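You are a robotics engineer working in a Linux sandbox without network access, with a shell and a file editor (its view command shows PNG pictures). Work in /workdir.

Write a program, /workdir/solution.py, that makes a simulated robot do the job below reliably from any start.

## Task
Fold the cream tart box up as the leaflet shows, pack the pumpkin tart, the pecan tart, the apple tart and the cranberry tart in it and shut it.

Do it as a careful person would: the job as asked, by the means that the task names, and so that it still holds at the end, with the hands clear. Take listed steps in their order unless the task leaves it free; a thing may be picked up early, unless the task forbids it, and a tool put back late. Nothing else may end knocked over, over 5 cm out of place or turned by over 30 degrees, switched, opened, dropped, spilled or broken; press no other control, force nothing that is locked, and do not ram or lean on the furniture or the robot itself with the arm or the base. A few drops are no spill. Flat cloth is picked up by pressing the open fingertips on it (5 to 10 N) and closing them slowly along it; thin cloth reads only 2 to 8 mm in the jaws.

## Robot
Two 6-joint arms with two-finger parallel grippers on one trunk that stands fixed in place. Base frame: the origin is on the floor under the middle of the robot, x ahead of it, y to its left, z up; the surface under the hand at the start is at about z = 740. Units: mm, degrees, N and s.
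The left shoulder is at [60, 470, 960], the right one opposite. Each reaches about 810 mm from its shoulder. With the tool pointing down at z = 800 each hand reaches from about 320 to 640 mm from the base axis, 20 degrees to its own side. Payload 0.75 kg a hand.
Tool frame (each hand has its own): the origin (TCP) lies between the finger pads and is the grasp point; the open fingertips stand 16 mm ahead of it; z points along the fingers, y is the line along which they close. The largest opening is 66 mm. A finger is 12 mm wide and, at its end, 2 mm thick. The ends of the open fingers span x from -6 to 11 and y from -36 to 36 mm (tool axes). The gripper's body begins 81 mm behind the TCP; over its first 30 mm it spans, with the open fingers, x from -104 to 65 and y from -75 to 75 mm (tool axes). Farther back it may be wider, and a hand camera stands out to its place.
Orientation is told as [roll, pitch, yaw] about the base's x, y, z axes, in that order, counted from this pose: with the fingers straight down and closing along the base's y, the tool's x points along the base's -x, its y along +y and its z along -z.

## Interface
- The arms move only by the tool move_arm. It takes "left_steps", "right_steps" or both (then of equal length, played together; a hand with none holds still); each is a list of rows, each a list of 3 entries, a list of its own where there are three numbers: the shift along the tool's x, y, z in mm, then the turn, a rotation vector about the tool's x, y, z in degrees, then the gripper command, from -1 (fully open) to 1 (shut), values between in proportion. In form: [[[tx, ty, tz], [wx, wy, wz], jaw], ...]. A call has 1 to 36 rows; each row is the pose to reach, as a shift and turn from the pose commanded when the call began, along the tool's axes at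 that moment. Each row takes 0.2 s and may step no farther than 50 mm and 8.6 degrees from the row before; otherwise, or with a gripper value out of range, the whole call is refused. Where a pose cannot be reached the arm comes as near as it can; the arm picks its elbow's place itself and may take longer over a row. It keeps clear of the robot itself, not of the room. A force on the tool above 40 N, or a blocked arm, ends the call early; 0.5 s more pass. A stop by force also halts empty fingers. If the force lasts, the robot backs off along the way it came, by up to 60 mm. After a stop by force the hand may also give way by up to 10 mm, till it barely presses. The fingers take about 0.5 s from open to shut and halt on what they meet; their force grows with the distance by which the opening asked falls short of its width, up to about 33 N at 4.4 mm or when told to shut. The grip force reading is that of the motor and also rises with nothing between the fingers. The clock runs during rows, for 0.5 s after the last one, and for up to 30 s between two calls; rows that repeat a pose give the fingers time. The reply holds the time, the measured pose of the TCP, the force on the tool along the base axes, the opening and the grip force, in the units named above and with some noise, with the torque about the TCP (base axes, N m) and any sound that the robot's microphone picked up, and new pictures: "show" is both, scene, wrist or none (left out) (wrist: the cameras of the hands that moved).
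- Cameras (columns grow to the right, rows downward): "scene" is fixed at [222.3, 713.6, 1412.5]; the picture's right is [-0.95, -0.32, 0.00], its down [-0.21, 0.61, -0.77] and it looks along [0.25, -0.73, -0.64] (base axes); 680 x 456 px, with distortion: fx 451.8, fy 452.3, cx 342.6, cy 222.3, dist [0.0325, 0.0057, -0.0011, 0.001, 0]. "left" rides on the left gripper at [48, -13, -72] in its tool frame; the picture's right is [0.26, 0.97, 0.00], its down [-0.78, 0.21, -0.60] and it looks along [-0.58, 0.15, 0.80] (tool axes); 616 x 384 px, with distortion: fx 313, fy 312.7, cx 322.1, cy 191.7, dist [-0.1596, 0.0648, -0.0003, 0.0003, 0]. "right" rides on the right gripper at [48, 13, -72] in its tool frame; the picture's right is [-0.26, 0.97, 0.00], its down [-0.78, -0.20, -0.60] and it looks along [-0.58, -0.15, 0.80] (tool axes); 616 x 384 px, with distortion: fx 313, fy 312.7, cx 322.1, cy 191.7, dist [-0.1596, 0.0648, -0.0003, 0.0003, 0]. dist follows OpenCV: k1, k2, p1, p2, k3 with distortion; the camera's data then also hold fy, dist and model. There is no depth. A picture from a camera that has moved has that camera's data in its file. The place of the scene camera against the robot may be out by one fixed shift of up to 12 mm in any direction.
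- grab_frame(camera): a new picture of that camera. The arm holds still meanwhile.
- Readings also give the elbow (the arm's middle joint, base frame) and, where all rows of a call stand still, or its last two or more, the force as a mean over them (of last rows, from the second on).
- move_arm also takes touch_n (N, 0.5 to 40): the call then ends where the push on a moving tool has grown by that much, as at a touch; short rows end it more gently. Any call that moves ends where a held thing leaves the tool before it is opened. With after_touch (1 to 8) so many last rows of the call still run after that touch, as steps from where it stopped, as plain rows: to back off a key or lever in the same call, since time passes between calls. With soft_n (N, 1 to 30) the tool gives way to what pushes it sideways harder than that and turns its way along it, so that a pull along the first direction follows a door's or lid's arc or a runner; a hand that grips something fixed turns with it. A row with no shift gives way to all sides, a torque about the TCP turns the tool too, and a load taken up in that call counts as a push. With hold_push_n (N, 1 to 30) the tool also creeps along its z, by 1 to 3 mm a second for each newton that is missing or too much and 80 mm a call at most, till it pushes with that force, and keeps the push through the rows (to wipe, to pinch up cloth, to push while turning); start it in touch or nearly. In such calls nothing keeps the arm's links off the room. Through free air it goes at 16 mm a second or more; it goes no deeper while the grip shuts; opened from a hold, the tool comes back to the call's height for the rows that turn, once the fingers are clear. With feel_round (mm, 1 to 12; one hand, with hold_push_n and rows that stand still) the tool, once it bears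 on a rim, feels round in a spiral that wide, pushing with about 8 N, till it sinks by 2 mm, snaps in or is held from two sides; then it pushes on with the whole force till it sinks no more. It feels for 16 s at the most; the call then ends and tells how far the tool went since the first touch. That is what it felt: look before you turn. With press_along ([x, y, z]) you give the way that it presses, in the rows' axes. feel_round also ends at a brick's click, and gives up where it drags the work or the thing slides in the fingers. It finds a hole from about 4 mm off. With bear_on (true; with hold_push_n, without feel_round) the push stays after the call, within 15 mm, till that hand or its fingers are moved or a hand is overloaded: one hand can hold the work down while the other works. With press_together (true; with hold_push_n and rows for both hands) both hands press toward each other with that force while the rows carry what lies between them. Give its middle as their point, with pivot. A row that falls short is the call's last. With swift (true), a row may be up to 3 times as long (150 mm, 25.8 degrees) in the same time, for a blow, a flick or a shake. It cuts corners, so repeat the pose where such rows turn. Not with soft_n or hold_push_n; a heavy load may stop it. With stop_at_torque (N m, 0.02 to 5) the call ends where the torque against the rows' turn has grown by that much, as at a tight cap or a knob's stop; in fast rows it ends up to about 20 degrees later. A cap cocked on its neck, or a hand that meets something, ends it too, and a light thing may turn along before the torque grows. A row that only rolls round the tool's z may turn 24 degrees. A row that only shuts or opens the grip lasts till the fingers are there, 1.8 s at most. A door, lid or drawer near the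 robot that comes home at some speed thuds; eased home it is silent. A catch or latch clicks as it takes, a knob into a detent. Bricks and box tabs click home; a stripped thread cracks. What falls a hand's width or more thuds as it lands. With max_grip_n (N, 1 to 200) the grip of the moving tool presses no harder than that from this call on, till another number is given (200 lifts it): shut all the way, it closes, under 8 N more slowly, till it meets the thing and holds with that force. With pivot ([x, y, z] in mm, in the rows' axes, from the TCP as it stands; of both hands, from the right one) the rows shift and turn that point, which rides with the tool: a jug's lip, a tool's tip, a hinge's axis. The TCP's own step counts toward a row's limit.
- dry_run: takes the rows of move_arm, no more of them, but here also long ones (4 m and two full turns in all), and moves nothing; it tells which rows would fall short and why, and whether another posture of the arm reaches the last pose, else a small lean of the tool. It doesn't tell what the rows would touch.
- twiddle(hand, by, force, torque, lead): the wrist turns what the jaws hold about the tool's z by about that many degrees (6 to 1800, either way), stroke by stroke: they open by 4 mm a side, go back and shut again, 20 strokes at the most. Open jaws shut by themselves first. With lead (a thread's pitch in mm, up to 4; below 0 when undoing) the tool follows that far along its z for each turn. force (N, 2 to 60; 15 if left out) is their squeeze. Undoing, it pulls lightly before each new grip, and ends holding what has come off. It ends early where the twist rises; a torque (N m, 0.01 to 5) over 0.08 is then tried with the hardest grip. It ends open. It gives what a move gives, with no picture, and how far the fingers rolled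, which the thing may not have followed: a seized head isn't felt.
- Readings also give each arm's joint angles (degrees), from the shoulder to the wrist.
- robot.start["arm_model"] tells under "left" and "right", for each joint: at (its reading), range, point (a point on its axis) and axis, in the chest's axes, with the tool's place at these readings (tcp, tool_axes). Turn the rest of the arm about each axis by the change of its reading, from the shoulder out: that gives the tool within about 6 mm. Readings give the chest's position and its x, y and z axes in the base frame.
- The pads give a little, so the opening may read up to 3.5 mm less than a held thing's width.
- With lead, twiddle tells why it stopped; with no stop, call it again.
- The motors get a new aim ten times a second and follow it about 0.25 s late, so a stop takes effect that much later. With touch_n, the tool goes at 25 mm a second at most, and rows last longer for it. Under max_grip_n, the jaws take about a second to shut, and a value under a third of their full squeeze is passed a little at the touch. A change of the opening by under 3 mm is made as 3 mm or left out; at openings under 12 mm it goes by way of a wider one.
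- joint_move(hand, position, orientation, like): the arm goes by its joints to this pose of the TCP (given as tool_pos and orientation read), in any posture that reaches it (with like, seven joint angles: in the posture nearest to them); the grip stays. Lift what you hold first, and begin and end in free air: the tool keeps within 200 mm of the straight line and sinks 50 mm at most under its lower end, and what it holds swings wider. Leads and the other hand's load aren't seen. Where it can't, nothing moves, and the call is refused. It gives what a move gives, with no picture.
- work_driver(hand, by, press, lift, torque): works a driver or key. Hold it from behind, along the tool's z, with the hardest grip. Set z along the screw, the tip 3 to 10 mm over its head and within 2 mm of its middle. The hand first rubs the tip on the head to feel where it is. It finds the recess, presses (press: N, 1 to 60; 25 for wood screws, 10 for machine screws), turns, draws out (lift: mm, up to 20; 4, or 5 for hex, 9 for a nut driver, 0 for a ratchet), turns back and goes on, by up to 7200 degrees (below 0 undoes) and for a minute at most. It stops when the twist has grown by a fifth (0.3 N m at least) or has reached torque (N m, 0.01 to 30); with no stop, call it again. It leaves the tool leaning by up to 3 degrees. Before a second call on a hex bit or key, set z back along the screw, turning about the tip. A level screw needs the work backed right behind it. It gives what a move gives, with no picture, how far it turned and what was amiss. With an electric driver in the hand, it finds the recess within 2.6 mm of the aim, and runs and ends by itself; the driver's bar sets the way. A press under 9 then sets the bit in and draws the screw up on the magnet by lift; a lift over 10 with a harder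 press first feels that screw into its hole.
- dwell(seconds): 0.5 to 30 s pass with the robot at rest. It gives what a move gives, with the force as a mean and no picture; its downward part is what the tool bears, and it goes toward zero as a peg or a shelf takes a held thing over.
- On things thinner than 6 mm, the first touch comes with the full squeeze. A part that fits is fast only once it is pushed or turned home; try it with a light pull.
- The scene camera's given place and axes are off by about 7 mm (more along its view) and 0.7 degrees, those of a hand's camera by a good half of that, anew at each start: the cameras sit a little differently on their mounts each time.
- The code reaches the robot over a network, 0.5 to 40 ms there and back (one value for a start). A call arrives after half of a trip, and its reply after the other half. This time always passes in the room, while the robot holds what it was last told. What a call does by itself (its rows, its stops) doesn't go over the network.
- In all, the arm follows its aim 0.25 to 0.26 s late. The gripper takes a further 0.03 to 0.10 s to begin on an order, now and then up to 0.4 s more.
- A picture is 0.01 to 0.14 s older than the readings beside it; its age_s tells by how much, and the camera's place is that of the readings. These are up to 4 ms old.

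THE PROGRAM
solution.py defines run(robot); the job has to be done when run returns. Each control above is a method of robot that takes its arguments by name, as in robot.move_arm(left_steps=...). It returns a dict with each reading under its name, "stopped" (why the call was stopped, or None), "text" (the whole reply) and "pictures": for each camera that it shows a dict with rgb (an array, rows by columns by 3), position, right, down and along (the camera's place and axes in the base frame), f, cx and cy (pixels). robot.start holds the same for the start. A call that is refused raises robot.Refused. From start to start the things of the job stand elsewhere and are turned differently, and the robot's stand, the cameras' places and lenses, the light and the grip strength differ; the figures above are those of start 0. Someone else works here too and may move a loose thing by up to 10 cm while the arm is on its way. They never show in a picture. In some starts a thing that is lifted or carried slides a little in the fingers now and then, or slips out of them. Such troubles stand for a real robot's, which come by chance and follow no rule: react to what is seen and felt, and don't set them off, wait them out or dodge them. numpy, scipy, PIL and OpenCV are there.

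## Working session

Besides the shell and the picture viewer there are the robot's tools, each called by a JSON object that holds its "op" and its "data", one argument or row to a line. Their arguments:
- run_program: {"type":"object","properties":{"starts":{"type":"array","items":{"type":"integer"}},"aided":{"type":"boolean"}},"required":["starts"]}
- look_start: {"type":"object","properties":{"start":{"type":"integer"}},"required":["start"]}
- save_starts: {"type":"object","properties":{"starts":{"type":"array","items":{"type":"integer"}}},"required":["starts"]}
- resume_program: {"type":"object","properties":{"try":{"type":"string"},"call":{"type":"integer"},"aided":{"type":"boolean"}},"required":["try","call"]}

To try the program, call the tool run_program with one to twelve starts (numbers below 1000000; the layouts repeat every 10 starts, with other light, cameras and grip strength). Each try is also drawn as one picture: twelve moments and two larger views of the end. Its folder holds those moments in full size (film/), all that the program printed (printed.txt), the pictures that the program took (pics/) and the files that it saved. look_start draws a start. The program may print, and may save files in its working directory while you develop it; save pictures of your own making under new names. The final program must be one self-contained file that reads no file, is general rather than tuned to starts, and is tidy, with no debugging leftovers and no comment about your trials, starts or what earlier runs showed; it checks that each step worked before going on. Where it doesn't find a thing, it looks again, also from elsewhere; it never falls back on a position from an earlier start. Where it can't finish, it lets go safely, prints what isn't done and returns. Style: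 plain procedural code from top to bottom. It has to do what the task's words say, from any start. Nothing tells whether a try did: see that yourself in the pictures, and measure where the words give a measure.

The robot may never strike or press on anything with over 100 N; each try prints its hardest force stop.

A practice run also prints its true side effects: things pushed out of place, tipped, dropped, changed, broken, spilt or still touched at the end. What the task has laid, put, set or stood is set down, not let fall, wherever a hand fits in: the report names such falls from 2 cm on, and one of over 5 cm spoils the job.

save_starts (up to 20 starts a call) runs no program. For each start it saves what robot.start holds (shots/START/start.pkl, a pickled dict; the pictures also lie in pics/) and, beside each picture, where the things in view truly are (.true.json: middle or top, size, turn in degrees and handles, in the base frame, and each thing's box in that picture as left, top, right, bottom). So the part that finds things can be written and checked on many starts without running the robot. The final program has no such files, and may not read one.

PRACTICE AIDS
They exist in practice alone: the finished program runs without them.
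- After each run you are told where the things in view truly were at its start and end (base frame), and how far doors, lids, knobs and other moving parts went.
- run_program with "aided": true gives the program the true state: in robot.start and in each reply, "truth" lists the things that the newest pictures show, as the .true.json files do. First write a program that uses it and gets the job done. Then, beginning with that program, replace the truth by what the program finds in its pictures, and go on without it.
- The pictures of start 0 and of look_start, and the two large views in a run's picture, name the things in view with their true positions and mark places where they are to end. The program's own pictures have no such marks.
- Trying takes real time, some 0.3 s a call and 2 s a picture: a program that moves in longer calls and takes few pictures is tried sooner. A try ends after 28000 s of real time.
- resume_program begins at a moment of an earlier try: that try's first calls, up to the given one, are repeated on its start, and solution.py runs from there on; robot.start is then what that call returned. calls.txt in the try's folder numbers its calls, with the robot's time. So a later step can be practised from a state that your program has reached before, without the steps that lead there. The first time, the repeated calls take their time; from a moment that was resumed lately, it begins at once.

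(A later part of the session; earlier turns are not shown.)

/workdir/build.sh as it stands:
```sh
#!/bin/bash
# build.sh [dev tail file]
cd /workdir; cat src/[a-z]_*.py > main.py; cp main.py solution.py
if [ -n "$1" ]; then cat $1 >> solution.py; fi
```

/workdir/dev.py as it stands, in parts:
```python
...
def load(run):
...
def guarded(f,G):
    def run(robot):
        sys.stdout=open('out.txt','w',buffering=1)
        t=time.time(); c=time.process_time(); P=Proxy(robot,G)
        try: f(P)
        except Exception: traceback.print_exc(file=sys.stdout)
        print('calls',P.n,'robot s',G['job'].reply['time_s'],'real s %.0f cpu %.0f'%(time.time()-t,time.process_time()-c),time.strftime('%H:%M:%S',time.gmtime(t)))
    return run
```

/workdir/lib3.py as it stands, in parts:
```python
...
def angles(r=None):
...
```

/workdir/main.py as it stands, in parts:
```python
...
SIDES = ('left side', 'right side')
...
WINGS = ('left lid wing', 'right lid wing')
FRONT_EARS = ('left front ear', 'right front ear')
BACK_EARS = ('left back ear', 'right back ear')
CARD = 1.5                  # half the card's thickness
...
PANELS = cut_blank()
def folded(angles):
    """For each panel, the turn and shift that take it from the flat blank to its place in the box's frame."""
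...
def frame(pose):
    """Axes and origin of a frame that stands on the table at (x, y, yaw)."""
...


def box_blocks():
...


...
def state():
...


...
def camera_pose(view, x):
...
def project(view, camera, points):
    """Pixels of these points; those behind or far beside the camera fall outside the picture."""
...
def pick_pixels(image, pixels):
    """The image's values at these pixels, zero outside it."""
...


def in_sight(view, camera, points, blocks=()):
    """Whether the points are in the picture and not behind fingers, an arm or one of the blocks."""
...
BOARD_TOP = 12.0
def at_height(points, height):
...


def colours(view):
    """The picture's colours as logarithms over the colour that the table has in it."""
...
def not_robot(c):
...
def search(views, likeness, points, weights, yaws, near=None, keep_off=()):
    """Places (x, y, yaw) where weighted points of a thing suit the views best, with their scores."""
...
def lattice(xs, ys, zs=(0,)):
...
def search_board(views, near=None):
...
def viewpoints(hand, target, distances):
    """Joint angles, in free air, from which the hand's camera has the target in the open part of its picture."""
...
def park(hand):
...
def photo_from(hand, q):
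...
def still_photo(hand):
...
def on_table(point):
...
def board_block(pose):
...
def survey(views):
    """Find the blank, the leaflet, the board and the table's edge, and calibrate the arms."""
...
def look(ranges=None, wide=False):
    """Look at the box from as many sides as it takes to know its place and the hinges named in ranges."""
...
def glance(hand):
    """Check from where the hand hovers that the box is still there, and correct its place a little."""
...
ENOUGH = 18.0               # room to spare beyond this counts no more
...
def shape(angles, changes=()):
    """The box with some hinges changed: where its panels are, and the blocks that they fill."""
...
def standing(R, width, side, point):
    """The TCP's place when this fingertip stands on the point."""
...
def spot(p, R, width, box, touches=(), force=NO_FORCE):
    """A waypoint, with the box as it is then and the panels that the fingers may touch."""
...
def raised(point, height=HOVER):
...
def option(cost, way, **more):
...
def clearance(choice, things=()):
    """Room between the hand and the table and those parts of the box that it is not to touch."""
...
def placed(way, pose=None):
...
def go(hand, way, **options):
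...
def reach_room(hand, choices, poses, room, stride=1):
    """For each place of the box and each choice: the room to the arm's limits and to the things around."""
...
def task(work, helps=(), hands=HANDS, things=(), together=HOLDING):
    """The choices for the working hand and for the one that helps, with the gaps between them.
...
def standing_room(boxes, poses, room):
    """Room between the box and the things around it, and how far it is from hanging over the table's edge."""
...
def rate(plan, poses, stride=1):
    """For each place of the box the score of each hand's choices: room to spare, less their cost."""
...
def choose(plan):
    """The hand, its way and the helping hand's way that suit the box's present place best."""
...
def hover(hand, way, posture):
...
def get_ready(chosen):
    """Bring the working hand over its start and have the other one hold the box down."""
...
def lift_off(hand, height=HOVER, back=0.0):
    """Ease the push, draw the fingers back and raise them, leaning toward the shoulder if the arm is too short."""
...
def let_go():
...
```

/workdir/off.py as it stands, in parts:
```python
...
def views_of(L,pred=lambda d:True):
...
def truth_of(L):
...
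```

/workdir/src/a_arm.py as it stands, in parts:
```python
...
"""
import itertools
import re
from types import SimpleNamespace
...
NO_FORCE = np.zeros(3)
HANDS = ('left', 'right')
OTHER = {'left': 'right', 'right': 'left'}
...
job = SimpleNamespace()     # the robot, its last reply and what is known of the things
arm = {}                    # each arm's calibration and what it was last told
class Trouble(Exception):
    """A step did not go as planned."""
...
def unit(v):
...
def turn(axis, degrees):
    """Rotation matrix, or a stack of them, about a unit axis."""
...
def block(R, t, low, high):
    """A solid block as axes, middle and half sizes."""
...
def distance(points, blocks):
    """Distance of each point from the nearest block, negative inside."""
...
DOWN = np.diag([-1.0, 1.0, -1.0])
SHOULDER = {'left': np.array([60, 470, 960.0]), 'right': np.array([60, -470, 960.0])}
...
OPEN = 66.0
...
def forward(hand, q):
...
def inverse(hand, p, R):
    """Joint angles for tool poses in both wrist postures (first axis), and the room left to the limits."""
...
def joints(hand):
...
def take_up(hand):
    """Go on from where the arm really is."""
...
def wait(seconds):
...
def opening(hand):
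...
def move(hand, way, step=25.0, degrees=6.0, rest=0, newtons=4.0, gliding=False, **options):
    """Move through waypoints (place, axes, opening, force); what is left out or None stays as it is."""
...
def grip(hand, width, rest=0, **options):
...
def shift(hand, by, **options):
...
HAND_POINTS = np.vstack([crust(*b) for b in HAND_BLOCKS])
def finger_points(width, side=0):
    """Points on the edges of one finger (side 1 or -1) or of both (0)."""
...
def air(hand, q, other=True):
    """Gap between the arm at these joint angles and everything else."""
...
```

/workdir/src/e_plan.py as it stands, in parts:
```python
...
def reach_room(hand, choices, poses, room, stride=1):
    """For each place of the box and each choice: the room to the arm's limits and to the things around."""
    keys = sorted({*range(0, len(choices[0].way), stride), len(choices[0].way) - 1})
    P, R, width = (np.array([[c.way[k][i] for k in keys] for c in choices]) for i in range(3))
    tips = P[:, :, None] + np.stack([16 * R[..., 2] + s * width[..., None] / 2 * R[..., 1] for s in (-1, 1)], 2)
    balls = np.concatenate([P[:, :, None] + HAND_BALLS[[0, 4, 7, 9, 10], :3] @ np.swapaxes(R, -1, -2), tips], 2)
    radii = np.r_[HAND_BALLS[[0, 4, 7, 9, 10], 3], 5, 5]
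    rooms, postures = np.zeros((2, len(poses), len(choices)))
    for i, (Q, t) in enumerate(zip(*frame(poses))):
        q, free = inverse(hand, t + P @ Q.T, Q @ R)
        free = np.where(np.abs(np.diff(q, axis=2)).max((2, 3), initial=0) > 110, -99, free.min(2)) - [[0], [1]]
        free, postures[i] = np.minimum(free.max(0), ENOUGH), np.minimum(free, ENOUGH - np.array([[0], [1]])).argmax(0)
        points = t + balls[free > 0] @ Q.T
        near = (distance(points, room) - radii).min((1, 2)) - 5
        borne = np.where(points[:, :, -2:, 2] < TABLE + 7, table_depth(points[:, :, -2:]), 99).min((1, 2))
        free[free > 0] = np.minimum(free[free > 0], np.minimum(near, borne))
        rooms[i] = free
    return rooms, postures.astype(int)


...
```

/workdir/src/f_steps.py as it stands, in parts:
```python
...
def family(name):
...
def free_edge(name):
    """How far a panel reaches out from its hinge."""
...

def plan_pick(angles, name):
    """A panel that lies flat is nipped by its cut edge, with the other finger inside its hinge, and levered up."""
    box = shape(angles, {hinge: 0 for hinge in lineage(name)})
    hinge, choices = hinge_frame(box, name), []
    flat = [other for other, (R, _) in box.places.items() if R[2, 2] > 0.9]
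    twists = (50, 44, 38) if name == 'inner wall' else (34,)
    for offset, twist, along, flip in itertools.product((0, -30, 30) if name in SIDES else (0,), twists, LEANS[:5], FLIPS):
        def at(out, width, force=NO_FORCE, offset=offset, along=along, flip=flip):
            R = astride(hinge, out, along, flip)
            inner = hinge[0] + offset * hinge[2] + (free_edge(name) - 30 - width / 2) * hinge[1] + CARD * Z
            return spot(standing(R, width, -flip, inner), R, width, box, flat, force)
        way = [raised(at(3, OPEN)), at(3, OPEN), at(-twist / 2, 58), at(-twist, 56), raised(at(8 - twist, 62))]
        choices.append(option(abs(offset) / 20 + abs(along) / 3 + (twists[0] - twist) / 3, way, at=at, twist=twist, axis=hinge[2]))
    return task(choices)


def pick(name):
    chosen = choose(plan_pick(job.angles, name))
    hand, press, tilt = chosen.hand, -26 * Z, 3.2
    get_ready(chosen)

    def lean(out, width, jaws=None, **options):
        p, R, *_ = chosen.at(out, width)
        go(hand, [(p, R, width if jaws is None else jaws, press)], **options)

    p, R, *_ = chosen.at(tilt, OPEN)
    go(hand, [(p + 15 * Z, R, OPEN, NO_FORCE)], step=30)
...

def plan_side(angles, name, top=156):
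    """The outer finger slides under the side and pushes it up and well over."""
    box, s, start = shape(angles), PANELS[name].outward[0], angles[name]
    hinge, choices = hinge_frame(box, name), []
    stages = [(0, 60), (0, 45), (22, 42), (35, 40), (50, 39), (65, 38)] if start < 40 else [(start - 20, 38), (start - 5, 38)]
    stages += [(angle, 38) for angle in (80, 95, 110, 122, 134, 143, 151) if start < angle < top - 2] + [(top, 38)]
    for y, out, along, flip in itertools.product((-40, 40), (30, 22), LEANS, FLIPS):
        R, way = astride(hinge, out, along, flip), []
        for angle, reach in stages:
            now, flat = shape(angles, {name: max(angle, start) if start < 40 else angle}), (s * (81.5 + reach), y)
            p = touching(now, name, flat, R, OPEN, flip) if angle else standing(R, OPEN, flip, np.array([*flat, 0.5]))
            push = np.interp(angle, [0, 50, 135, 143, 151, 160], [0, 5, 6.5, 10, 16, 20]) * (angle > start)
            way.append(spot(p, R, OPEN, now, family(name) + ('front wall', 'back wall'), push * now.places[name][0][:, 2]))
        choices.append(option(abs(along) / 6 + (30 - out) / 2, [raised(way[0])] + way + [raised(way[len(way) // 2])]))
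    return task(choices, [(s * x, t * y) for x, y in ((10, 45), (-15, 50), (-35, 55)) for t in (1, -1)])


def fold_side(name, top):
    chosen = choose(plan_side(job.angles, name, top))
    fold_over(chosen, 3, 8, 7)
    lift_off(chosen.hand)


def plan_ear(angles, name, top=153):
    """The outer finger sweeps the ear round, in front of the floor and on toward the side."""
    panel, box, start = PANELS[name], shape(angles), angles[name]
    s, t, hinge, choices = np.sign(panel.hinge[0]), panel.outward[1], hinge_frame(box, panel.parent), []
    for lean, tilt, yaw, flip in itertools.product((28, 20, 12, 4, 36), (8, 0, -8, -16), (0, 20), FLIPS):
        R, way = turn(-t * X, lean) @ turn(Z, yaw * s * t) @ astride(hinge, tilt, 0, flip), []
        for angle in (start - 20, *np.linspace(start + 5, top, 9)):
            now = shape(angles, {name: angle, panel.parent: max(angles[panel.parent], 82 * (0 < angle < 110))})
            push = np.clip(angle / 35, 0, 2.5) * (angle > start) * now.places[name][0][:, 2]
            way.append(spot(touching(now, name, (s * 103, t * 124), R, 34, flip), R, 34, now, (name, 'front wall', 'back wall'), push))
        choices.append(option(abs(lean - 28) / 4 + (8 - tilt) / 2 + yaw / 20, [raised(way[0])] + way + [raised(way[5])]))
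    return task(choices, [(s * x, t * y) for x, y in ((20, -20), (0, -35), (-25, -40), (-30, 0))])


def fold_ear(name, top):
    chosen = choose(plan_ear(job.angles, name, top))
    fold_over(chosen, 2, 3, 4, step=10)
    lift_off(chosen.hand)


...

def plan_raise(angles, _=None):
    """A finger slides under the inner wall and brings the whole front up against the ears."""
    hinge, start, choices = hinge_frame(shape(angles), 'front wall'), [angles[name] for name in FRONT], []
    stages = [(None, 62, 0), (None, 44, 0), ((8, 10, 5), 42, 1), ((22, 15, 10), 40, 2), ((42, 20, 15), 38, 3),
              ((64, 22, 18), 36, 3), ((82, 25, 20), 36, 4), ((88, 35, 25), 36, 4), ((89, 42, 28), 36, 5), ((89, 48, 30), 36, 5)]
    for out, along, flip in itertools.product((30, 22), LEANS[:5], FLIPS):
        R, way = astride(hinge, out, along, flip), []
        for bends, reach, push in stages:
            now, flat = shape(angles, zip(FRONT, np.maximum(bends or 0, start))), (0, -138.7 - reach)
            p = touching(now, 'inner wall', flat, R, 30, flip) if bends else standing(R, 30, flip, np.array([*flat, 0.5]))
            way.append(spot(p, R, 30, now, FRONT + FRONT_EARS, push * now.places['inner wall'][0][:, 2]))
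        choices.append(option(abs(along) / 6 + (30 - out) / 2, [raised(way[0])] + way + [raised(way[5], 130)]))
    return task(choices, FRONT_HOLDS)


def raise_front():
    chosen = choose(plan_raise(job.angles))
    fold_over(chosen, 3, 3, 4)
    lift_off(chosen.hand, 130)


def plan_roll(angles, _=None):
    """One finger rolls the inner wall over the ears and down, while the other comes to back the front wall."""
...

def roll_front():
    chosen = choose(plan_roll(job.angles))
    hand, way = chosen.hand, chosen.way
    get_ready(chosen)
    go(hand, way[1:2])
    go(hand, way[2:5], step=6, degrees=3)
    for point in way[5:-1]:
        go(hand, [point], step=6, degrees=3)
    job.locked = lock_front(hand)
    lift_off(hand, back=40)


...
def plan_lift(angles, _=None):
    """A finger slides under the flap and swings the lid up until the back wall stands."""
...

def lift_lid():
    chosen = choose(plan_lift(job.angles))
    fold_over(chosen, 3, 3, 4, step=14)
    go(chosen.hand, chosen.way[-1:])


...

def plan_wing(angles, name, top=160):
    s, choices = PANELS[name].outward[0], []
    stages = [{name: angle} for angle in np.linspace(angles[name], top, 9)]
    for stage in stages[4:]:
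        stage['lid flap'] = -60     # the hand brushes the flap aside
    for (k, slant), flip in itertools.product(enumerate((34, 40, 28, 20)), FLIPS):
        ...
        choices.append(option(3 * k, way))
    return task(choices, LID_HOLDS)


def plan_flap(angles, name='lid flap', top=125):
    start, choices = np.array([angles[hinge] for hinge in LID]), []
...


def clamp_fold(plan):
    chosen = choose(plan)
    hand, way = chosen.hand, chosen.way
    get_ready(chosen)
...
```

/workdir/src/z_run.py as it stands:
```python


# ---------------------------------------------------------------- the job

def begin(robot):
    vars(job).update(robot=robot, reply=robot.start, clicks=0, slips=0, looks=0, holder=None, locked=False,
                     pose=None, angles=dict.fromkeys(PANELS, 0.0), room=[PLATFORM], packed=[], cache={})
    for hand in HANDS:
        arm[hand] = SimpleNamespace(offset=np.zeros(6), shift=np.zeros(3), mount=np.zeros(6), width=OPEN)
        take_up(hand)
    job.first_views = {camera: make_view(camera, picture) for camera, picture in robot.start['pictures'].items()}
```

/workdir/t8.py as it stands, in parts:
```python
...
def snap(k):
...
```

```bash
cd /workdir; python - <<'EOF'
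p='src/f_steps.py'; s=open(p).read()
s=s.replace("""def pick(name):
    chosen = choose(plan_pick(job.angles, name))
    hand,""","""def pick(chosen):
    hand,""")
s=s.replace("""def fold_side(name, top):
    chosen = choose(plan_side(job.angles, name, top))
""","""def fold_side(chosen):
""")
s=s.replace("""def fold_ear(name, top):
    chosen = choose(plan_ear(job.angles, name, top))
""","""def fold_ear(chosen):
""")
s=s.replace("""def raise_front():
    chosen = choose(plan_raise(job.angles))
""","""def raise_front(chosen):
""")
s=s.replace("""def roll_front():
    chosen = choose(plan_roll(job.angles))
""","""def roll_front(chosen):
""")
s=s.replace("""def lift_lid():
    chosen = choose(plan_lift(job.angles))
""","""def lift_lid(chosen):
""")
s=s.replace("""def clamp_fold(plan):
    chosen = choose(plan)
""","""def clamp_fold(chosen):
""")
s=s.replace("def plan_pick(angles, name):","def plan_pick(angles, name, _):")
s=s.replace("def plan_side(angles, name, top=156):","def plan_side(angles, name, top):").replace("def plan_ear(angles, name, top=153):","def plan_ear(angles, name, top):")
s=s.replace("def plan_wing(angles, name, top=160):","def plan_wing(angles, name, top):").replace("def plan_flap(angles, name='lid flap', top=125):","def plan_flap(angles, name, top):")
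s=s.replace("angles, _=None):","angles, *_):")
open(p,'w').write(s)
p='src/h_shut.py'; s=open(p).read()
s=s.replace("angles, _=None):","angles, *_):")
s+='''

def shut(chosen):
    front, rear, near, far = chosen.way, chosen.help, chosen.hand, OTHER[chosen.hand]
    hover(far, rear, chosen.help_posture)
    job.holder = far
    hover(near, front, chosen.posture)
    glance(near)
    for hand in HANDS:
        grip(hand, 0)
    go(near, front[:2], step=20)
    go(near, front[2:3], step=6)
    go(far, rear[:2], step=20)
    go(far, rear[2:12], step=10, degrees=4)
    go(near, front[3:4], step=6)
    go(near, front[4:6], step=15)
    go(near, front[6:7], step=6)
    go(far, rear[12:16], step=12)
    for point in front[7:-1]:
        go(near, [point], step=5, degrees=3)
    move(near, [(None, None, None, -10 * Z)], rest=2)
    wait(3)
    go(far, rear[16:], step=12)
    move(near, [(None, None, None, NO_FORCE)])
    shift(near, 20 * Z, step=4)
    lift_off(near, 120)
'''
open(p,'w').write(s)
EOF
cat > src/g_pack.py <<'EOF'


# ---------------------------------------------------------------- the tarts

# Colours over that of the table, as logarithms: green, red less green, green less blue.
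FILLINGS = {'pumpkin': (0.35, 0.28, 0.56), 'pecan': (-0.08, 0.19, 0.15), 'apple': (0.87, -0.16, 0.35), 'cranberry': (-0.55, 0.65, -0.22)}
CRUST = np.array([0.55, -0.02, 0.3])
HUE = np.array([[0, 1, 0], [1, -1, 0], [0, 1, -1.0]]).T
HUE_SPREAD = np.array([0.45, 0.07, 0.13])
RING = turn(Z, np.arange(0, 360, 10))[:, :, 0]
HALF_TART, FILLING_TOP = 10.0, 18.5
SLOTS = np.array([(x, y, 2 * CARD + HALF_TART) for y in (31, -28) for x in (30, -30)])
TART_LEANS = (0, 10, -10, 20, -20, 28, -28, 35, -35, 42, -42)


def like_colour(c, colour):
    spread = HUE_SPREAD + 0.25 * np.maximum(np.abs(colour) - 0.2, 0) * [0, 1, 1]
    return np.exp(-(((c @ HUE - colour) / spread) ** 2).sum(-1) / 2)


def in_frame(pose, points):
    Q, t = frame(pose)
    return (points - t) @ Q


def support(place):
    """Height over the table of what lies under this place."""
    if (np.abs(in_frame(job.pose, at_height(place, 0))[:2]) < 80).all():
        return 2 * CARD
    return BOARD_TOP * (np.abs(in_frame(job.board, at_height(place, 0))[:2]) < [90, 105]).all()


def centre_tart(views, kind, place, reach):
    """The middle of a tart near this place, by the round edge of its filling, and how well its colours fit."""
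    height, walls = support(place), box_blocks()
    across = (CRUST - FILLINGS[kind]) / HUE_SPREAD ** 2
    across /= across @ (CRUST - FILLINGS[kind])

    def rings(view, places, radii):
        points = at_height(places, height + FILLING_TOP)[..., None, None, :] + np.array(radii)[:, None, None] * RING
        return pick_pixels(colours(view), project(view, camera_pose(view, state()), points))

    def shown(view):
        return in_sight(view, camera_pose(view, state()), at_height(place, height + FILLING_TOP) + 24 * RING, walls)

    for spacing in (reach / 5, reach / 15, 0.25):
        places, score = place + lattice(np.arange(-5, 6), np.arange(-5, 6))[:, :2] * spacing, np.zeros(121)
        for view in views:
            crust = np.clip((rings(view, places, (17, 18.5, 21.5, 23)) @ HUE - FILLINGS[kind]) @ across, 0, 1)
            score += ([-1, -1, 1, 1] @ crust) @ shown(view)
        place = places[score.argmax()]
    seen = np.array([shown(view) for view in views])
    fits = np.array([[like_colour(rings(view, place, (9, 12, 15)), FILLINGS[kind]).mean(0),
                      like_colour(rings(view, place, (22, 23.5)), CRUST).max(0)] for view in views])
    fit = (fits * seen[:, None]).sum((0, 2)).min() / max(seen.sum(), 1)
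    return at_height(place, height + HALF_TART), fit * (seen.any(0).mean() > 0.6)


def find_tart(views, kind):
    disc = lattice(np.arange(-33, 34, 3), np.arange(-33, 34, 3))
    radius, found = np.hypot(*disc[:, :2].T), []
    weights = 3.0 * ((radius > 6) & (radius < 18)) - ((radius > 24) & (radius < 33))
    for height in (FILLING_TOP + BOARD_TOP, FILLING_TOP + CARD):
        for pose, _ in search(views, lambda c: (2 * like_colour(c, FILLINGS[kind]) - 0.6) * not_robot(c), disc + height * Z, weights, [0]):
            found.append(centre_tart(views, kind, pose[:2], 10))
    return max(found, key=lambda f: f[1])


def view_from_above(hand, target, distances, turned):
    """A photo as steeply down on the target as the arm manages, from the side given by turned where there is a choice."""
    qs = viewpoints(hand, target, distances)
    if not len(qs):
        raise Trouble(f'the {hand} arm finds no place to look from')
    p, R = forward(hand, qs)
    sight = unit(p + R @ job.first_views[hand].place - target)
    return photo_from(hand, qs[(sight @ unit(Z + 0.3 * turn(Z, turned) @ X) - np.abs(qs - joints(hand)).max(1) / 1500).argmax()])


def nearest_hand(point):
    return min(HANDS, key=lambda hand: np.linalg.norm(point - SHOULDER[hand]))


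def look_for_tarts(kinds):
    """Find the board and these tarts, looking first where they were last seen and then farther around."""
    views = []
    for k in range(6):
        around = [job.tarts[kind] for kind in kinds if kind in job.tarts] or [at_height(job.board[:2], 22)]
        target = np.mean(around, 0) if k < 4 else on_table(-100 * Y)
        views.append(view_from_above(nearest_hand(target), target, (260, 300) if k < 2 else (340, 400), 180 + 100 * k))
        if k == 0:
            continue
        board, fit = search_board(views, job.board)
        if fit > 0.35:
            job.board = board
        found = {kind: find_tart(views, kind) for kind in kinds}
        job.tarts.update({kind: middle for kind, (middle, fit) in found.items() if fit > 0.4})
        if all(fit > 0.4 for _, fit in found.values()):
            furnish()
            return
    raise Trouble('a tart is not to be seen')


def tart_blocks(middles):
    return [block(turn(Z, a), middle, (-24, -11, -HALF_TART), (24, 11, HALF_TART)) for middle in middles for a in (0, 45, 90, 135)]


def is_packed(kind):
    return (np.abs(in_frame(job.pose, job.tarts[kind])[:2] - [0, 1.5]) < [45, 40]).all()


def furnish():
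    """Bring the list of things that the arms keep clear of up to date."""
    loose = [middle for middle in job.tarts.values() if support(middle[:2]) == 0]
    job.room = job.fixed + [board_block(job.board)] + [block(np.eye(3), middle, (-27, -27, -10), (27, 27, 14)) for middle in loose]
    job.packed = [block(np.eye(3), job.tarts[kind], (-27, -27, -10), (27, 27, 12)) for kind in job.tarts if is_packed(kind)]


def grasp_choices(box, middle, leans, width):
    """Ways to bring the fingers down on both sides of a tart."""
    choices = []
    for lean, heading in itertools.product(leans, range(0, 360, 10)):
        R = turn(Z, heading) @ turn(Y, -lean) @ DOWN
        way = [spot(middle + (1 + up) * Z - R @ [2.5, 0, 11], R, width, box) for up in (75, 35, 0)]
        choices.append(option(abs(lean) / 7, way, lean=lean, heading=heading))
    return choices


def plan_put(angles, slot, leans, others, hand):
    return task(grasp_choices(shape(angles), slot, leans, 58), hands=(hand,), things=tart_blocks(others))


def takes(kind):
    """For each hand the ways in which it can take this tart, in the box's frame, with their scores."""
    Q, t = frame(job.pose)
    middles = {name: in_frame(job.pose, middle) for name, middle in job.tarts.items()}
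    choices = grasp_choices(shape(job.angles), middles.pop(kind), TART_LEANS, OPEN)
    choices = [c for c in choices if clearance(c, tart_blocks(middles.values())) > 0]
    found = []
    for hand in HANDS if choices else ():
        room, posture = reach_room(hand, choices, job.pose[None], job.fixed)
        found += [(min(r, c.clear) - c.cost, hand, c, k) for c, r, k in zip(choices, room[0], posture[0]) if r > 0]
    if not found:
        raise Trouble(f'no hand reaches the {kind} tart')
    return sorted(found, key=lambda f: -f[0])


def carry_way(hand, take, put, posture, others):
    """The way from the tart's place to its slot, no higher than need be, or None if the arm cannot follow it."""
    (p0, R0, _, _, box, _), p1 = take.way[-1], put.way[-1][0]
    blocks, way = [*box.blocks.values(), *tart_blocks(others)], []
    turned, count = (put.heading - take.heading + 180) % 360 - 180, int(np.linalg.norm(p1 - p0) / 20) + 3
    for t in np.linspace(0, 1, count):
        p, R = (p0 + t * (p1 - p0)) * [1, 1, 0], turn(Z, t * turned) @ R0
        points = np.vstack([HAND_POINTS @ R.T, finger_points(50)[::2] @ R.T, R @ [2.5, 0, 11] + 30 * RING - (HALF_TART + 1) * Z])
        height = next((z for z in range(44, 200, 4) if distance(points + p + z * Z, blocks).min() > 9), 200)
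        way.append([p + height * Z, R, 0, NO_FORCE])
    heights = np.pad([p[2] for p, *_ in way], 1, 'edge')
    for k, point in enumerate(way):
        point[0][2] = heights[k:k + 3].max()
    q, room = inverse(hand, *(np.array(part) for part in list(zip(*placed(way + [put.way[-1]])))[:2]))
    return way if room[posture].min() > 2 and np.abs(np.diff(q[posture], axis=0)).max() < 30 else None


def plan_carry(kind):
    """How to take a tart and where and how to put it: the hand keeps its lean, so that the tart stays level."""
    others = [in_frame(job.pose, middle) for name, middle in job.tarts.items() if name != kind]
    free = [slot for slot in SLOTS if all(np.linalg.norm((slot - other)[:2]) > 53 for other in others)]
    options, pairs = takes(kind), []
    for k, slot in enumerate(free):
        for hand in {hand for _, hand, *_ in options}:
            leans = {take.lean for _, by, take, _ in options if by == hand}
            puts = [c for c in grasp_choices(shape(job.angles), slot, leans, 58) if clearance(c, tart_blocks(others)) > 0]
            rooms = reach_room(hand, puts, job.pose[None], job.room)[0][0] if puts else []
            pairs += [(min(room, put.clear) + score - 6 * k - abs((put.heading - take.heading + 180) % 360 - 180) / 25, hand, take, put, posture)
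                      for put, room in zip(puts, rooms) if room > 0 for score, by, take, posture in options if by == hand and take.lean == put.lean]
    for _, hand, take, put, posture in sorted(pairs, key=lambda pair: -pair[0])[:40]:
        way = carry_way(hand, take, put, posture, others)
        if way:
            return SimpleNamespace(hand=hand, posture=posture, take=take.way, way=way, put=put.way)
    raise Trouble(f'no way into the box for the {kind} tart')


def pack(kind):
    """Carry one tart from where it stands to a free slot."""
    plan = plan_carry(kind)
    hand = plan.hand
    park(OTHER[hand])
    hover(hand, plan.take, plan.posture)
    middle, fit = centre_tart([still_photo(hand)], kind, job.tarts[kind][:2], 8)
    if fit < 0.4:
        raise Trouble(f'the {kind} tart has moved')
    correction, job.tarts[kind] = in_frame(job.pose, middle) - in_frame(job.pose, job.tarts[kind]), middle
    take = [(p + correction, *rest) for p, *rest in plan.take]
    go(hand, take[:2], step=20)
    go(hand, take[2:], step=8, rest=1)
    grip(hand, 0, rest=1, max_grip_n=4)
    try:
        held, slips = opening(hand), job.slips
        if not 38 < held < 58:
            raise Trouble(f'the fingers missed the {kind} tart')
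        for way, step in ((plan.way[:1], 12), (plan.way[1:], 25), ([(plan.put[-1][0] + 8 * Z, plan.put[-1][1], 0, NO_FORCE)], 10)):
            go(hand, way, step=step)
            if opening(hand) < held - 8:
                job.tarts[kind] = arm[hand].p
                raise Trouble(f'the {kind} tart slipped out of the fingers')
        shift(hand, -8.5 * Z, step=4, rest=1)
        job.tarts[kind] = at_height((arm[hand].p + arm[hand].R @ [2.5, 0, 11])[:2], SLOTS[0, 2])
    finally:
        grip(hand, 58, rest=2, max_grip_n=200)
    go(hand, plan.put[-2::-1], step=12)
EOF
cat > src/i_place.py <<'EOF'


# ---------------------------------------------------------------- sliding the box to where the hands reach

PLACES = lattice(np.arange(300, 521, 20), np.arange(-100, 221, 25), np.arange(-30, 71, 12))


def suits(plan, poses):
    """How well each of these places of the box suits a step."""
    score = 2 * standing_room(plan.boxes, poses, job.room) - 20
    live = score > -18
    if live.any():
        score[live] = np.minimum(score[live], np.max([s[0].max((1, 2)) for s in rate(plan, poses[live], 3).values()], 0))
    return np.where(live, score, -99)


def best_places(steps):
    """Places for the box, best first, that suit as many of the coming steps as can be done without moving it again."""
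    worst, total = np.zeros(len(PLACES)), np.zeros(len(PLACES))
    for k, step in enumerate(steps):
        loss = np.minimum(worst, step.scores() - step.scores().max())
        if k and loss.max() < -5 and not step.follows:
            break
        worst, total = loss, total + step.scores() - step.scores().max()
    way = np.abs(PLACES - job.pose) @ [1 / 80, 1 / 80, 1 / 12]
    return PLACES[np.argsort(-(worst + total / 4 - way))[:12]]


def drag_path(goal):
    """Places that the box can slide through to the goal without touching anything, or None."""
    boxes = [shape(job.angles)]
    need = min(8, standing_room(boxes, job.pose[None], job.room)[0] - 0.5)
    detours = lattice((0, -40, 40, -80), (0, -40, 40, 80), (0, -15, 15))
    for detour in detours[np.argsort(np.abs(detours).sum(1))]:
        middle = (job.pose + goal) / 2 + detour
        path = np.vstack([np.linspace(job.pose, middle, 9)[:-1], np.linspace(middle, goal, 9)])
        if standing_room(boxes, path, job.room).min() >= need:
            return path
    return None


def drag(path):
    """Press both fingertips on the floor of the box and slide it along the path, as far as one hand reaches."""
    box, choices = shape(job.angles), []
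    for heading, lean in itertools.product(range(0, 360, 20), (0, 15, -15, 30, -30)):
        R = turn(Z, heading) @ turn(Y, lean) @ DOWN
        down = spot(standing(R, OPEN, 0, 2 * CARD * Z), R, OPEN, box)
        choices.append(option(abs(lean) / 6, [raised(down), down]))
    choices, found = task(choices).work, []
    for hand in HANDS:
        room, posture = reach_room(hand, choices, path, job.room)
        room = np.minimum.accumulate(np.where(posture == posture[0], np.minimum(room, [c.clear for c in choices]), -1))
        found += [((r > 3).sum(), r[r > 3].min(initial=ENOUGH) - c.cost, hand, c.way, k) for c, r, k in zip(choices, room.T, posture[0])]
    count, _, hand, way, posture = max(found, key=lambda f: f[:2])
    if count < 3:
        raise Trouble('no hand can slide the box')
    get_ready(SimpleNamespace(hand=hand, way=way, posture=posture, help=None))
    p, R, *_ = way[-1]
    go(hand, [(p + 15 * Z, R, OPEN, NO_FORCE)], step=30)
    go(hand, [(p + 2 * Z, R, OPEN, NO_FORCE), (p, R, OPEN, -18 * Z)], step=8, rest=1, newtons=7)
    path[0], slide = job.pose, []
    for before, pose in zip(path, path[1:count]):
        slide += [(*placed(way[-1:], pose)[0][:3], -18 * Z + 5 * unit((pose - before) * [1, 1, 0] + 1e-6))]
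    move(hand, slide, step=10, degrees=2.5, gliding=True)
    job.pose = path[count - 1]
    lift_off(hand)


def make_room(steps):
    """Slide the box elsewhere if the first of these steps, with those that must follow it there, cannot well be done where it is."""
    group = steps[:1] + list(itertools.takewhile(lambda step: step.follows, steps[1:]))
    for tolerance in (7, 9, 12, 20):
        if all(suits(step.nominal(), job.pose[None])[0] > step.scores().max() - tolerance for step in group):
            return
        path = next((path for path in map(drag_path, best_places(steps)) if path is not None), None)
        if path is None or np.abs(path[-1] - path[0]).max() < 4:
            return
        drag(path)
        look(wide=True)
EOF
cat > src/j_steps.py <<'EOF'


# ---------------------------------------------------------------- the leaflet's steps

def edge_height(name):
    R, t = folded(job.angles)[name]
    return (t + R @ (PANELS[name].hinge + free_edge(name) * PANELS[name].outward))[2] - CARD


def add_step(steps, words, name, plan, act, done, after, top=None, follows=False):
    """after gives, for each hinge that the step may change, its lowest, its usual and its highest angle."""
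    before = {**steps[-1].before, **{hinge: a[1] for hinge, a in steps[-1].after.items()}} if steps else dict(job.angles)
    step = SimpleNamespace(words=words, name=name, plan=plan, act=act, done=done, before=before, after=after, top=top, follows=follows)
    step.nominal = functools.cache(lambda: plan(before, name, top))
    step.scores = functools.cache(lambda: suits(step.nominal(), PLACES))
    steps.append(step)


def list_steps():
    steps = []

    def lifting(name, after):
        add_step(steps, f'lift the {name}', name, plan_pick, pick, lambda: edge_height(name) > 5, after)

    def folding(name, plan, act, least, after, top=None):
        add_step(steps, f'fold the {name}', name, plan, act, lambda: job.angles[name] >= least, after, top)

    for side in SIDES:
        lifting(side, {side: (0, 18, 45)})
        folding(side, plan_side, fold_side, 85, {**dict.fromkeys(family(side), (-50, -27, 10)), side: (0, 90, 120)}, 156)
    for ear in FRONT_EARS + BACK_EARS:
        folding(ear, plan_ear, fold_ear, 82, {ear: (-50, 88, 120), PANELS[ear].parent: (60, 84, 105)}, 153)
    lifting('inner wall', {'front wall': (0, 0, 18), 'wall top': (0, 8, 20), 'inner wall': (0, 4, 40)})
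    folding('front wall', plan_raise, raise_front, 35, {'front wall': (0, 51, 80), 'wall top': (0, 26, 50), 'inner wall': (0, 10, 80)})
    add_step(steps, 'roll the inner wall in and lock it', 'inner wall', plan_roll, roll_front,
             lambda: job.angles['wall top'] + job.angles['inner wall'] > 165 and job.angles['front wall'] > 83,
             {'front wall': (30, 90, 96), 'wall top': (0, 79, 90), 'inner wall': (20, 100, 185),
              **dict.fromkeys(SIDES, (75, 90, 96)), **dict.fromkeys(FRONT_EARS, (80, 90, 100))})
    lifting('lid flap', {'lid flap': (0, 19, 45)})
    lid = {'back wall': (0, 42, 66), 'lid': (-6, 14, 36), 'lid flap': (-30, 15, 36)}
    folding('back wall', plan_lift, lift_lid, 20, lid)
    for wing in WINGS:
        folding(wing, plan_wing, clamp_fold, 84, {**lid, 'lid flap': (-40, 0, 30), wing: (0, 89, 120)}, 160)
    folding('lid flap', plan_flap, clamp_fold, 58, {**lid, 'back wall': (0, 17, 60), 'lid flap': (-30, 70, 100)}, 125)
    for k, kind in enumerate(FILLINGS):
        def plan(angles, name, _, k=k):
            _, hand, take, _ = takes(name)[0]
            return plan_put(angles, SLOTS[k], {take.lean, -take.lean}, SLOTS[:k], hand)
        add_step(steps, f'pack the {kind} tart', kind, plan, pack, functools.partial(is_packed, kind), {}, follows=k > 0)
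    add_step(steps, 'shut the lid', 'lid', plan_shut, shut, lambda: job.angles['back wall'] > 82 and job.angles['lid'] > 84,
             {'back wall': (10, 88, 93), 'lid': (10, 92, 98), 'lid flap': (60, 86, 100)}, follows=True)
    return steps


def retreat():
    """Open the fingers and take both hands up and away."""
    for hand in sorted(HANDS, key=lambda hand: hand == job.holder):
        try:
            take_up(hand)
            grip(hand, max(opening(hand), 25), max_grip_n=200)
            if air(hand, joints(hand), other=False) < 25:
                lift_off(hand, 120, back=25)
        except (Trouble, job.robot.Refused) as trouble:
            print(f'Backing off: {trouble}.')
    job.holder = None


def check(step, finished):
    """Look at what a step has done."""
    if step.act is pack:
        look_for_tarts([step.name] if finished else list(FILLINGS))
        if not finished:
            look(wide=True)
        return
    if finished:
        job.angles.update({hinge: usual for hinge, (_, usual, _) in step.after.items()})
    look({hinge: (low, high) for hinge, (low, _, high) in step.after.items()}, wide=not finished)


def carry_out(steps):
    """Do the first of these steps, and again if the pictures show that it has not held."""
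    step, top = steps[0], steps[0].top
    for _ in range(5):
        if step.done():
            return
        finished = False
        try:
            if not step.follows:
                make_room(steps)
            step.act(step.name if step.act is pack else choose(step.plan(job.angles, step.name, top)))
            let_go()
            finished = True
        except (Trouble, job.robot.Refused) as trouble:
            print(f'Trying to {step.words}: {trouble}.')
            retreat()
        check(step, finished)
        if top and finished and job.angles[step.name] > 50:
            top = min(top + 1.2 * (step.after[step.name][1] - job.angles[step.name]), 170)
    if not step.done():
        raise Trouble(f'could not {step.words}')
EOF
python - <<'EOF'
p='/workdir/src/a_arm.py'; s=open(p).read()
s=s.replace("import itertools\n","import functools\nimport itertools\n"); open(p,'w').write(s)
p='/workdir/src/z_run.py'; s=open(p).read()
s=s.replace("packed=[], cache={})","packed=[], tarts={}, cache={})")
s+='''

def run(robot):
    begin(robot)
    steps = list_steps()
    try:
        survey([job.first_views['scene']])
        look_for_tarts(list(FILLINGS))
        while steps:
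            carry_out(steps)
            steps.pop(0)
    except (Trouble, robot.Refused) as trouble:
        print(f'Giving up: {trouble}. Not done: ' + '; '.join(step.words for step in steps) + '.')
        retreat()
    else:
        print('The box is folded, packed and shut.')
    for hand in HANDS:
        try:
            park(hand)
        except (Trouble, robot.Refused) as trouble:
            print(f'The {hand} arm stays where it is: {trouble}.')
'''
open(p,'w').write(s)
EOF
./build.sh; cat > t12.py <<'EOF'
from t8 import *
np.set_printoptions(precision=0,suppress=True,linewidth=200)
for k in map(int,sys.argv[1:]):
    snap(k); L=dev.load(glob.glob(f'runs/07[01]_start{k}')[0]); T=truth_of(L); V=[v for v in views_of(L) if v.camera!='scene']; t=time.time()
    job.tarts={}; out=[]
    for kind in FILLINGS:
        m,fit=find_tart(V,kind); c=np.array(T[kind+' tart']['centre'],float); out.append(f'{kind} {m-c} {fit:.2f}'); job.tarts[kind]=c
    print('start',k,job.pose,*out,'t %.1f'%(time.time()-t)); t=time.time()
    steps=list_steps(); fake=[]
    def drag(path): print('    drag',path[0],path[8],path[-1]); job.pose=path[-1]
    M.drag=drag; M.look=lambda **k:None
    while steps:
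        s=steps[0]; job.angles=dict(s.before)
        if not s.follows: make_room(steps)
        try:
            if s.act is pack:
                c=plan_carry(s.name); info=c.hand[0]+' %.0f'%np.degrees(np.arccos(-c.put[0][1][2,2]))+str(c.put[-1][0][:2]); job.tarts[s.name]=on_table(c.put[-1][0]+c.put[-1][1]@[2.5,0,11]-Z)
            else: c=choose(s.nominal()); info=c.hand[0]
        except Trouble as e: info='!!'+str(e)
        print(f"{''.join(w[0] for w in s.words.split() if w!='the')} {info} {suits(s.nominal(),job.pose[None])[0]:.0f}/{s.scores().max():.0f}",end='; '); steps.pop(0)
    print('t %.0f'%(time.time()-t))
EOF
(python t12.py 0 2 > v/o1.txt 2>&1 &  python t12.py 5 8 > v/o2.txt 2>&1; wait); cat v/o1.txt v/o2.txt
```

```text
start 0 [433.  19.  13.] pumpkin [8. 1. 0.] 0.24 pecan [ 7. -0.  0.] 0.20 apple [7. 1. 0.] 0.58 cranberry [ 9. -1.  0.] 0.27 t 8.8
lls l 16/18; fls r 16/16;     drag [433.  19.  13.] [407.  35.   9.] [380.  50.   6.]
lrs l 16/18; frs l 12/16; flfe r 12/16; frfe r 16/16;     drag [380.  50.   6.] [380.  25.   0.] [380.   0.  -6.]
flbe l 12/16; frbe l 15/16; liw r 11/14; ffw r 13/13; riwiali r 11/11; llf l 18/18; fbw l 12/12; fllw l 8/8;     drag [380.   0.  -6.] [380. -38.   0.] [380. -75.   6.]
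frlw l 8/8; flf l 11/12;     drag [380. -75.   6.] [380. -50.  -6.] [380. -25. -18.]
ppt r 10[30. 31.] 12/18; ppt r 0[-32.  33.] 18/18; pat r 10[ 30. -28.] 16/16; pct r 0[-28. -26.] 15/15; sl r 8/15; t 61
start 2 [484.   2.  14.] pumpkin [ -3. -10.   0.] 0.37 pecan [ -5. -10.   0.] 0.33 apple [ -2. -10.   0.] 0.75 cranberry [ -3. -12.   0.] 0.35 t 7.9
    drag [484.   2.  14.] [442.  26.  22.] [400.  50.  30.]
lls l 18/18; fls r 16/16; lrs l 18/18; frs l 15/16; flfe r 16/16;     drag [400.  50.  30.] [390.  25.  12.] [380.   0.  -6.]
frfe r 16/16; flbe l 12/16; frbe l 16/16; liw r 11/14; ffw r 13/13; riwiali r 11/11; llf l 18/18; fbw l 12/12; fllw l 7/8;     drag [380.   0.  -6.] [390. -38.   0.] [400. -75.   6.]
frlw l 8/8; flf l 11/12;     drag [400. -75.   6.] [390. -75. -12.] [380. -75. -30.]
ppt r 0[32. 33.] 18/18; ppt r 0[-32.  33.] 18/18; pat r 10[ 30. -28.] 16/16; pct r 0[-28. -26.] 15/15; sl r 12/15; t 57
start 5 [317. 141.  16.] pumpkin [5. 3. 0.] 0.50 pecan [5. 3. 0.] 0.57 apple [3. 3. 0.] 0.70 cranberry [5. 3. 0.] 0.48 t 8.9
    drag [317. 141.  16.] [349. 158.  23.] [380. 175.  30.]
lls l 18/18; fls r 15/16; lrs l 18/18; frs l 11/15;     drag [380. 175.  30.] [360. 150.  18.] [340. 125.   6.]
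flfe r 12/16; frfe r 14/16;     drag [340. 125.   6.] [330. 112.  -6.] [320. 100. -18.]
flbe l 16/16; frbe l 16/16;     drag [320. 100. -18.] [320. 112. -12.] [320. 125.  -6.]
liw !!no hand reaches 14/14; ffw !!no hand reaches 11/13; riwiali r 11/11; llf l 18/18; fbw l 12/12; fllw l 7/8;     drag [320. 125.  -6.] [340.  75.  -6.] [360.  25.  -6.]
frlw l 8/8; flf l 11/12; ppt r 10[27. 28.] 16/17; ppt r 20[-29.  30.] 14/17; pat r 35[ 30. -32.] 1/1; pct r 35[-30. -36.] -3/-3; sl r 15/15; t 49
start 8 [425. 154.  67.] pumpkin [ 4. -1.  0.] 0.46 pecan [3. 0. 0.] 0.51 apple [ 2. -0.  0.] 0.74 cranberry [ 3. -0.  0.] 0.33 t 8.5
    drag [425. 154.  67.] [413. 152.  43.] [400. 150.  18.]
lls l 18/18; fls r 12/16; lrs l 18/18; frs l 14/15; flfe r 16/16;     drag [400. 150.  18.] [360. 138.   6.] [320. 125.  -6.]
frfe r 16/16;     drag [320. 125.  -6.] [330. 112.  -6.] [340. 100.  -6.]
flbe l 9/9; frbe l 10/16;     drag [340. 100.  -6.] [340. 125.   0.] [340. 150.   6.]
liw !!no hand reaches 14/14; ffw !!no hand reaches 13/13; riwiali r 7/11; llf l 18/18;     drag [340. 150.   6.] [330. 138.   0.] [320. 125.  -6.]
fbw l 12/12; fllw l 7/8; frlw l 7/8; flf l 10/12;     drag [320. 125.  -6.] [360.  88.   6.] [400.  50.  18.]
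ppt r 28[28. 29.] -99/-8; ppt r 10[-30.  31.] 10/10; pat r 35[ 30. -32.] 1/1; pct r 42[-30. -37.] -4/-4; sl r 15/15; t 43
```

```bash
cd /workdir; python - <<'EOF'
p='src/e_plan.py'; s=open(p).read()
s=s.replace("keys = sorted({*range(0, len(choices[0].way), stride), len(choices[0].way) - 1})","keys = sorted({*range(0, len(choices[0].way), stride), 1, len(choices[0].way) - 2, len(choices[0].way) - 1})")
open(p,'w').write(s)
p='src/g_pack.py'; s=open(p).read()
s=s.replace("for y in (31, -28) for x in (30, -30)])","for y in (32, -29) for x in (31, -31)])")
old=s[s.index("def plan_put("):s.index("def carry_way(")]
new='''def takes(kind, box):
    """The ways in which a hand can take this tart, in the box's frame, best first and with their scores."""
    middles = {name: in_frame(job.pose, middle) for name, middle in job.tarts.items()}
    choices = grasp_choices(box, middles.pop(kind), TART_LEANS, OPEN)
    choices = [c for c in choices if clearance(c, tart_blocks(middles.values())) > 0]
    found = []
    for hand in HANDS if choices else ():
        room, posture = reach_room(hand, choices, job.pose[None], job.fixed)
        found += [(min(2 * r, c.clear) - c.cost, hand, c, k) for c, r, k in zip(choices, room[0], posture[0]) if r > 0]
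    if not found:
        raise Trouble(f'no hand reaches the {kind} tart')
    return sorted(found, key=lambda f: -f[0])


def allot_slots():
    """The tarts that are farthest away need the most lean, so they get the slots that are farthest from the arm."""
    shoulder = SHOULDER[nearest_hand(at_height(job.board[:2], 0))]
    job.slots = dict(zip(sorted(FILLINGS, key=lambda kind: -np.linalg.norm(job.tarts[kind] - shoulder)), SLOTS))


def plan_put(angles, kind, _):
    _, hand, take, _ = takes(kind, SimpleNamespace(blocks={}))[0]
    earlier = [job.slots[name] for name in itertools.takewhile(kind.__ne__, FILLINGS)]
    return task(grasp_choices(shape(angles), job.slots[kind], {take.lean, -take.lean}, 58), hands=(hand,), things=tart_blocks(earlier))


'''
s=s.replace(old,new)
s=s.replace("options, pairs = takes(kind), []\n    for k, slot in enumerate(free):","options, pairs = takes(kind, shape(job.angles)), []\n    for slot in free:")
s=s.replace("score - 6 * k - abs","score - 20 * (slot != job.slots[kind]).any() - abs")
open(p,'w').write(s)
p='src/j_steps.py'; s=open(p).read()
s=s.replace("""        def plan(angles, name, _, k=k):
            _, hand, take, _ = takes(name)[0]
            return plan_put(angles, SLOTS[k], {take.lean, -take.lean}, SLOTS[:k], hand)
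""","").replace("kind, plan, pack,","kind, plan_put, pack,")
open(p,'w').write(s)
p='src/z_run.py'; s=open(p).read()
s=s.replace("        look_for_tarts(list(FILLINGS))\n","        look_for_tarts(list(FILLINGS))\n        allot_slots()\n")
open(p,'w').write(s)
EOF
sed -i 's/    steps=list_steps(); fake=\[\]/    steps=list_steps(); allot_slots()/; s/m,fit=find_tart(V,kind); c=/m,fit=0,0; c=/; s/out.append(f.{kind} {m-c} {fit:.2f}.); //' t12.py
./build.sh; (python t12.py 1 3 6 7 > v/o1.txt 2>&1 &  python t12.py 4 5 8 9 > v/o2.txt 2>&1; wait); cat v/o1.txt v/o2.txt
```

```text
start 1 [473.  40.  -3.] t 0.0
lls l 12/18; fls r 16/16;     drag [473.  40.  -3.] [426.  83.   8.] [380. 125.  18.]
lrs l 18/18; frs l 15/16; flfe r 16/16;     drag [380. 125.  18.] [380. 125.   0.] [380. 125. -18.]
frfe r 16/16; flbe l 16/16; frbe l 16/16; liw l 14/14; ffw r 11/13; riwiali r 4/11; llf l 18/18; fbw l 12/12; fllw l 3/8;     drag [380. 125. -18.] [380.  38.  -6.] [380. -50.   6.]
frlw l 5/8; flf l 11/12;     drag [380. -50.   6.] [380. -50.  -6.] [380. -50. -18.]
ppt r 10[ 31. -29.] 13/13; ppt r 20[-30. -28.] 13/13; pat r 0[33. 34.] 17/17; pct r 0[-33.  34.] 17/17; sl r 13/15; t 52
start 3 [426. 105.  25.] t 0.0
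lls l 18/18; fls r 16/16; lrs l 18/18; frs l 12/16; flfe r 16/16;     drag [426. 105.  25.] [393. 102.   3.] [360. 100. -18.]
frfe r 16/16; flbe l 15/16; frbe l 16/16; liw l 12/14; ffw r 8/13; riwiali r 11/11; llf l 18/18; fbw l 12/12; fllw l 7/8;     drag [360. 100. -18.] [360.  38. -12.] [360. -25.  -6.]
frlw l 8/8; flf l 12/12;     drag [360. -25.  -6.] [350. -25. -18.] [340. -25. -30.]
ppt r 10[ 31. -29.] 13/13; ppt r 20[-30. -28.] 13/13; pat r 0[33. 34.] 17/17; pct r 0[-33.  34.] 17/17; sl r 13/15; t 57
start 6 [422. 137.  62.] t 0.0
    drag [422. 137.  62.] [401. 131.  58.] [380. 125.  54.]
lls l 18/18; fls r 13/16; lrs l 18/18; frs l 13/15;     drag [380. 125.  54.] [380. 125.  42.] [380. 125.  30.]
flfe r 16/16;     drag [380. 125.  30.] [380.  88.   6.] [380.  50. -18.]
frfe r 16/16; flbe l 16/16; frbe l 16/16;     drag [380.  50. -18.] [360. 100. -12.] [340. 150.  -6.]
liw l 14/14; ffw r 8/13; riwiali r 7/11; llf l 18/18;     drag [340. 150.  -6.] [370.  75.   0.] [400.   0.   6.]
fbw l 12/12; fllw l 7/8; frlw l 5/8; flf l 11/12; ppt r 10[-28. -26.] 13/13; ppt r 20[ 30. -28.] 12/14; pat r 28[-29.  30.] 9/9; pct r 35[27. 32.] -1/-1; sl r 15/15; t 47
start 7 [406.  20. -10.] t 0.0
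    drag [406.  20. -10.] [413.  60.  10.] [420. 100.  30.]
lls l 16/18; fls r 16/16; lrs l 18/18; frs l 14/16; flfe r 16/16;     drag [420. 100.  30.] [400. 112.   6.] [380. 125. -18.]
frfe r 16/16; flbe l 16/16; frbe l 16/16; liw l 14/14; ffw r 11/13;     drag [380. 125. -18.] [380. 112.  -6.] [380. 100.   6.]
riwiali r 9/11; llf l 18/18; fbw l 12/12; fllw l 6/8; frlw l 6/8; flf l 12/12;     drag [380. 100.   6.] [380.  25.  -6.] [380. -50. -18.]
ppt r 10[ 31. -29.] 13/13; ppt r 20[-30. -28.] 13/13; pat r 0[33. 34.] 17/17; pct r 0[-33.  34.] 17/17; sl r 13/15; t 57
start 4 [463.  38.  -1.] t 0.0
lls l 14/18; fls r 16/16;     drag [463.  38.  -1.] [421.  19.   9.] [380.   0.  18.]
lrs l 14/18; frs l 12/16; flfe r 16/16; frfe r 12/16;     drag [380.   0.  18.] [380.  62.   0.] [380. 125. -18.]
flbe l 16/16; frbe l 16/16; liw l 14/14; ffw r 11/13; riwiali r 4/11; llf l 18/18; fbw l 12/12; fllw l 3/8;     drag [380. 125. -18.] [400.  25.   6.] [420. -75.  30.]
frlw l 8/8; flf l 7/12;     drag [420. -75.  30.] [440. -88.  30.] [ 460. -100.   30.]
ppt r 10[ 31. -29.] 13/13; ppt r 20[-30. -28.] 13/13; pat r 0[29. 30.] 17/17; pct r 0[-33.  34.] 17/17; sl r 12/15; t 57
start 5 [317. 141.  16.] t 0.0
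    drag [317. 141.  16.] [349. 158.  29.] [380. 175.  42.]
lls l 18/18; fls r 13/15; lrs l 18/18;     drag [380. 175.  42.] [370. 162.  30.] [360. 150.  18.]
frs l 15/15; flfe r 16/16;     drag [360. 150.  18.] [340. 100.  -6.] [320.  50. -30.]
frfe r 12/16; flbe l 12/15; frbe l 12/16;     drag [320.  50. -30.] [320. 100. -12.] [320. 150.   6.]
liw l 11/14; ffw r 12/13; riwiali r 9/11; llf l 14/18;     drag [320. 150.   6.] [340.  88.   6.] [360.  25.   6.]
fbw l 12/12; fllw l 5/8; frlw l 4/8; flf l 12/12; ppt r 10[-28. -26.] 13/13; ppt r 20[ 30. -28.] 14/14; pat r 28[-29.  30.] 9/9; pct r 35[27. 32.] -1/-1; sl r 15/15; t 45
start 8 [425. 154.  67.] t 0.0
    drag [425. 154.  67.] [413. 152.  61.] [400. 150.  54.]
lls l 18/18; fls r 14/15; lrs l 18/18;     drag [400. 150.  54.] [380. 138.  42.] [360. 125.  30.]
frs l 15/15; flfe r 16/16;     drag [360. 125.  30.] [340. 125.  12.] [320. 125.  -6.]
frfe r 16/16;     drag [320. 125.  -6.] [350. 100.  -6.] [380.  75.  -6.]
flbe l -1/-1;     drag [380.  75.  -6.] [360. 125.   6.] [340. 175.  18.]
frbe l 12/16; liw l 7/11; ffw r 9/12;     drag [340. 175.  18.] [360. 112.  12.] [380.  50.   6.]
riwiali r -2/11;     drag [380.  50.   6.] [400.  38.  12.] [420.  25.  18.]
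llf l -0/18; fbw l -0/12; fllw l -0/8;     drag [420.  25.  18.] [390.  50.  18.] [360.  75.  18.]
frlw l 3/8; flf l 4/12; ppt r 10[-31. -28.] 4/7; ppt r 28[ 28. -28.] 1/4; pat r 35[-31.  24.] -2/-2; pct r 42[25. 32.] -5/-5; sl r 4/15; t 39
start 9 [447.  56.  20.] t 0.0
lls l 18/18; fls r 16/16; lrs l 12/18;     drag [447.  56.  20.] [424.  66.  25.] [400.  75.  30.]
frs l 15/16; flfe r 16/16;     drag [400.  75.  30.] [380. 100.   6.] [360. 125. -18.]
frfe r 16/16; flbe l 15/16; frbe l 16/16; liw l 14/14; ffw r 11/13; riwiali r 9/11; llf l 18/18; fbw l 12/12; fllw l 3/8;     drag [360. 125. -18.] [360.  50. -12.] [360. -25.  -6.]
frlw l 8/8; flf l 12/12;     drag [360. -25.  -6.] [370. -25. -12.] [380. -25. -18.]
ppt r 10[ 31. -29.] 13/13; ppt r 20[-30. -28.] 13/13; pat r 10[31. 32.] 13/17; pct r 0[-33.  34.] 17/17; sl r 8/15; t 59
```

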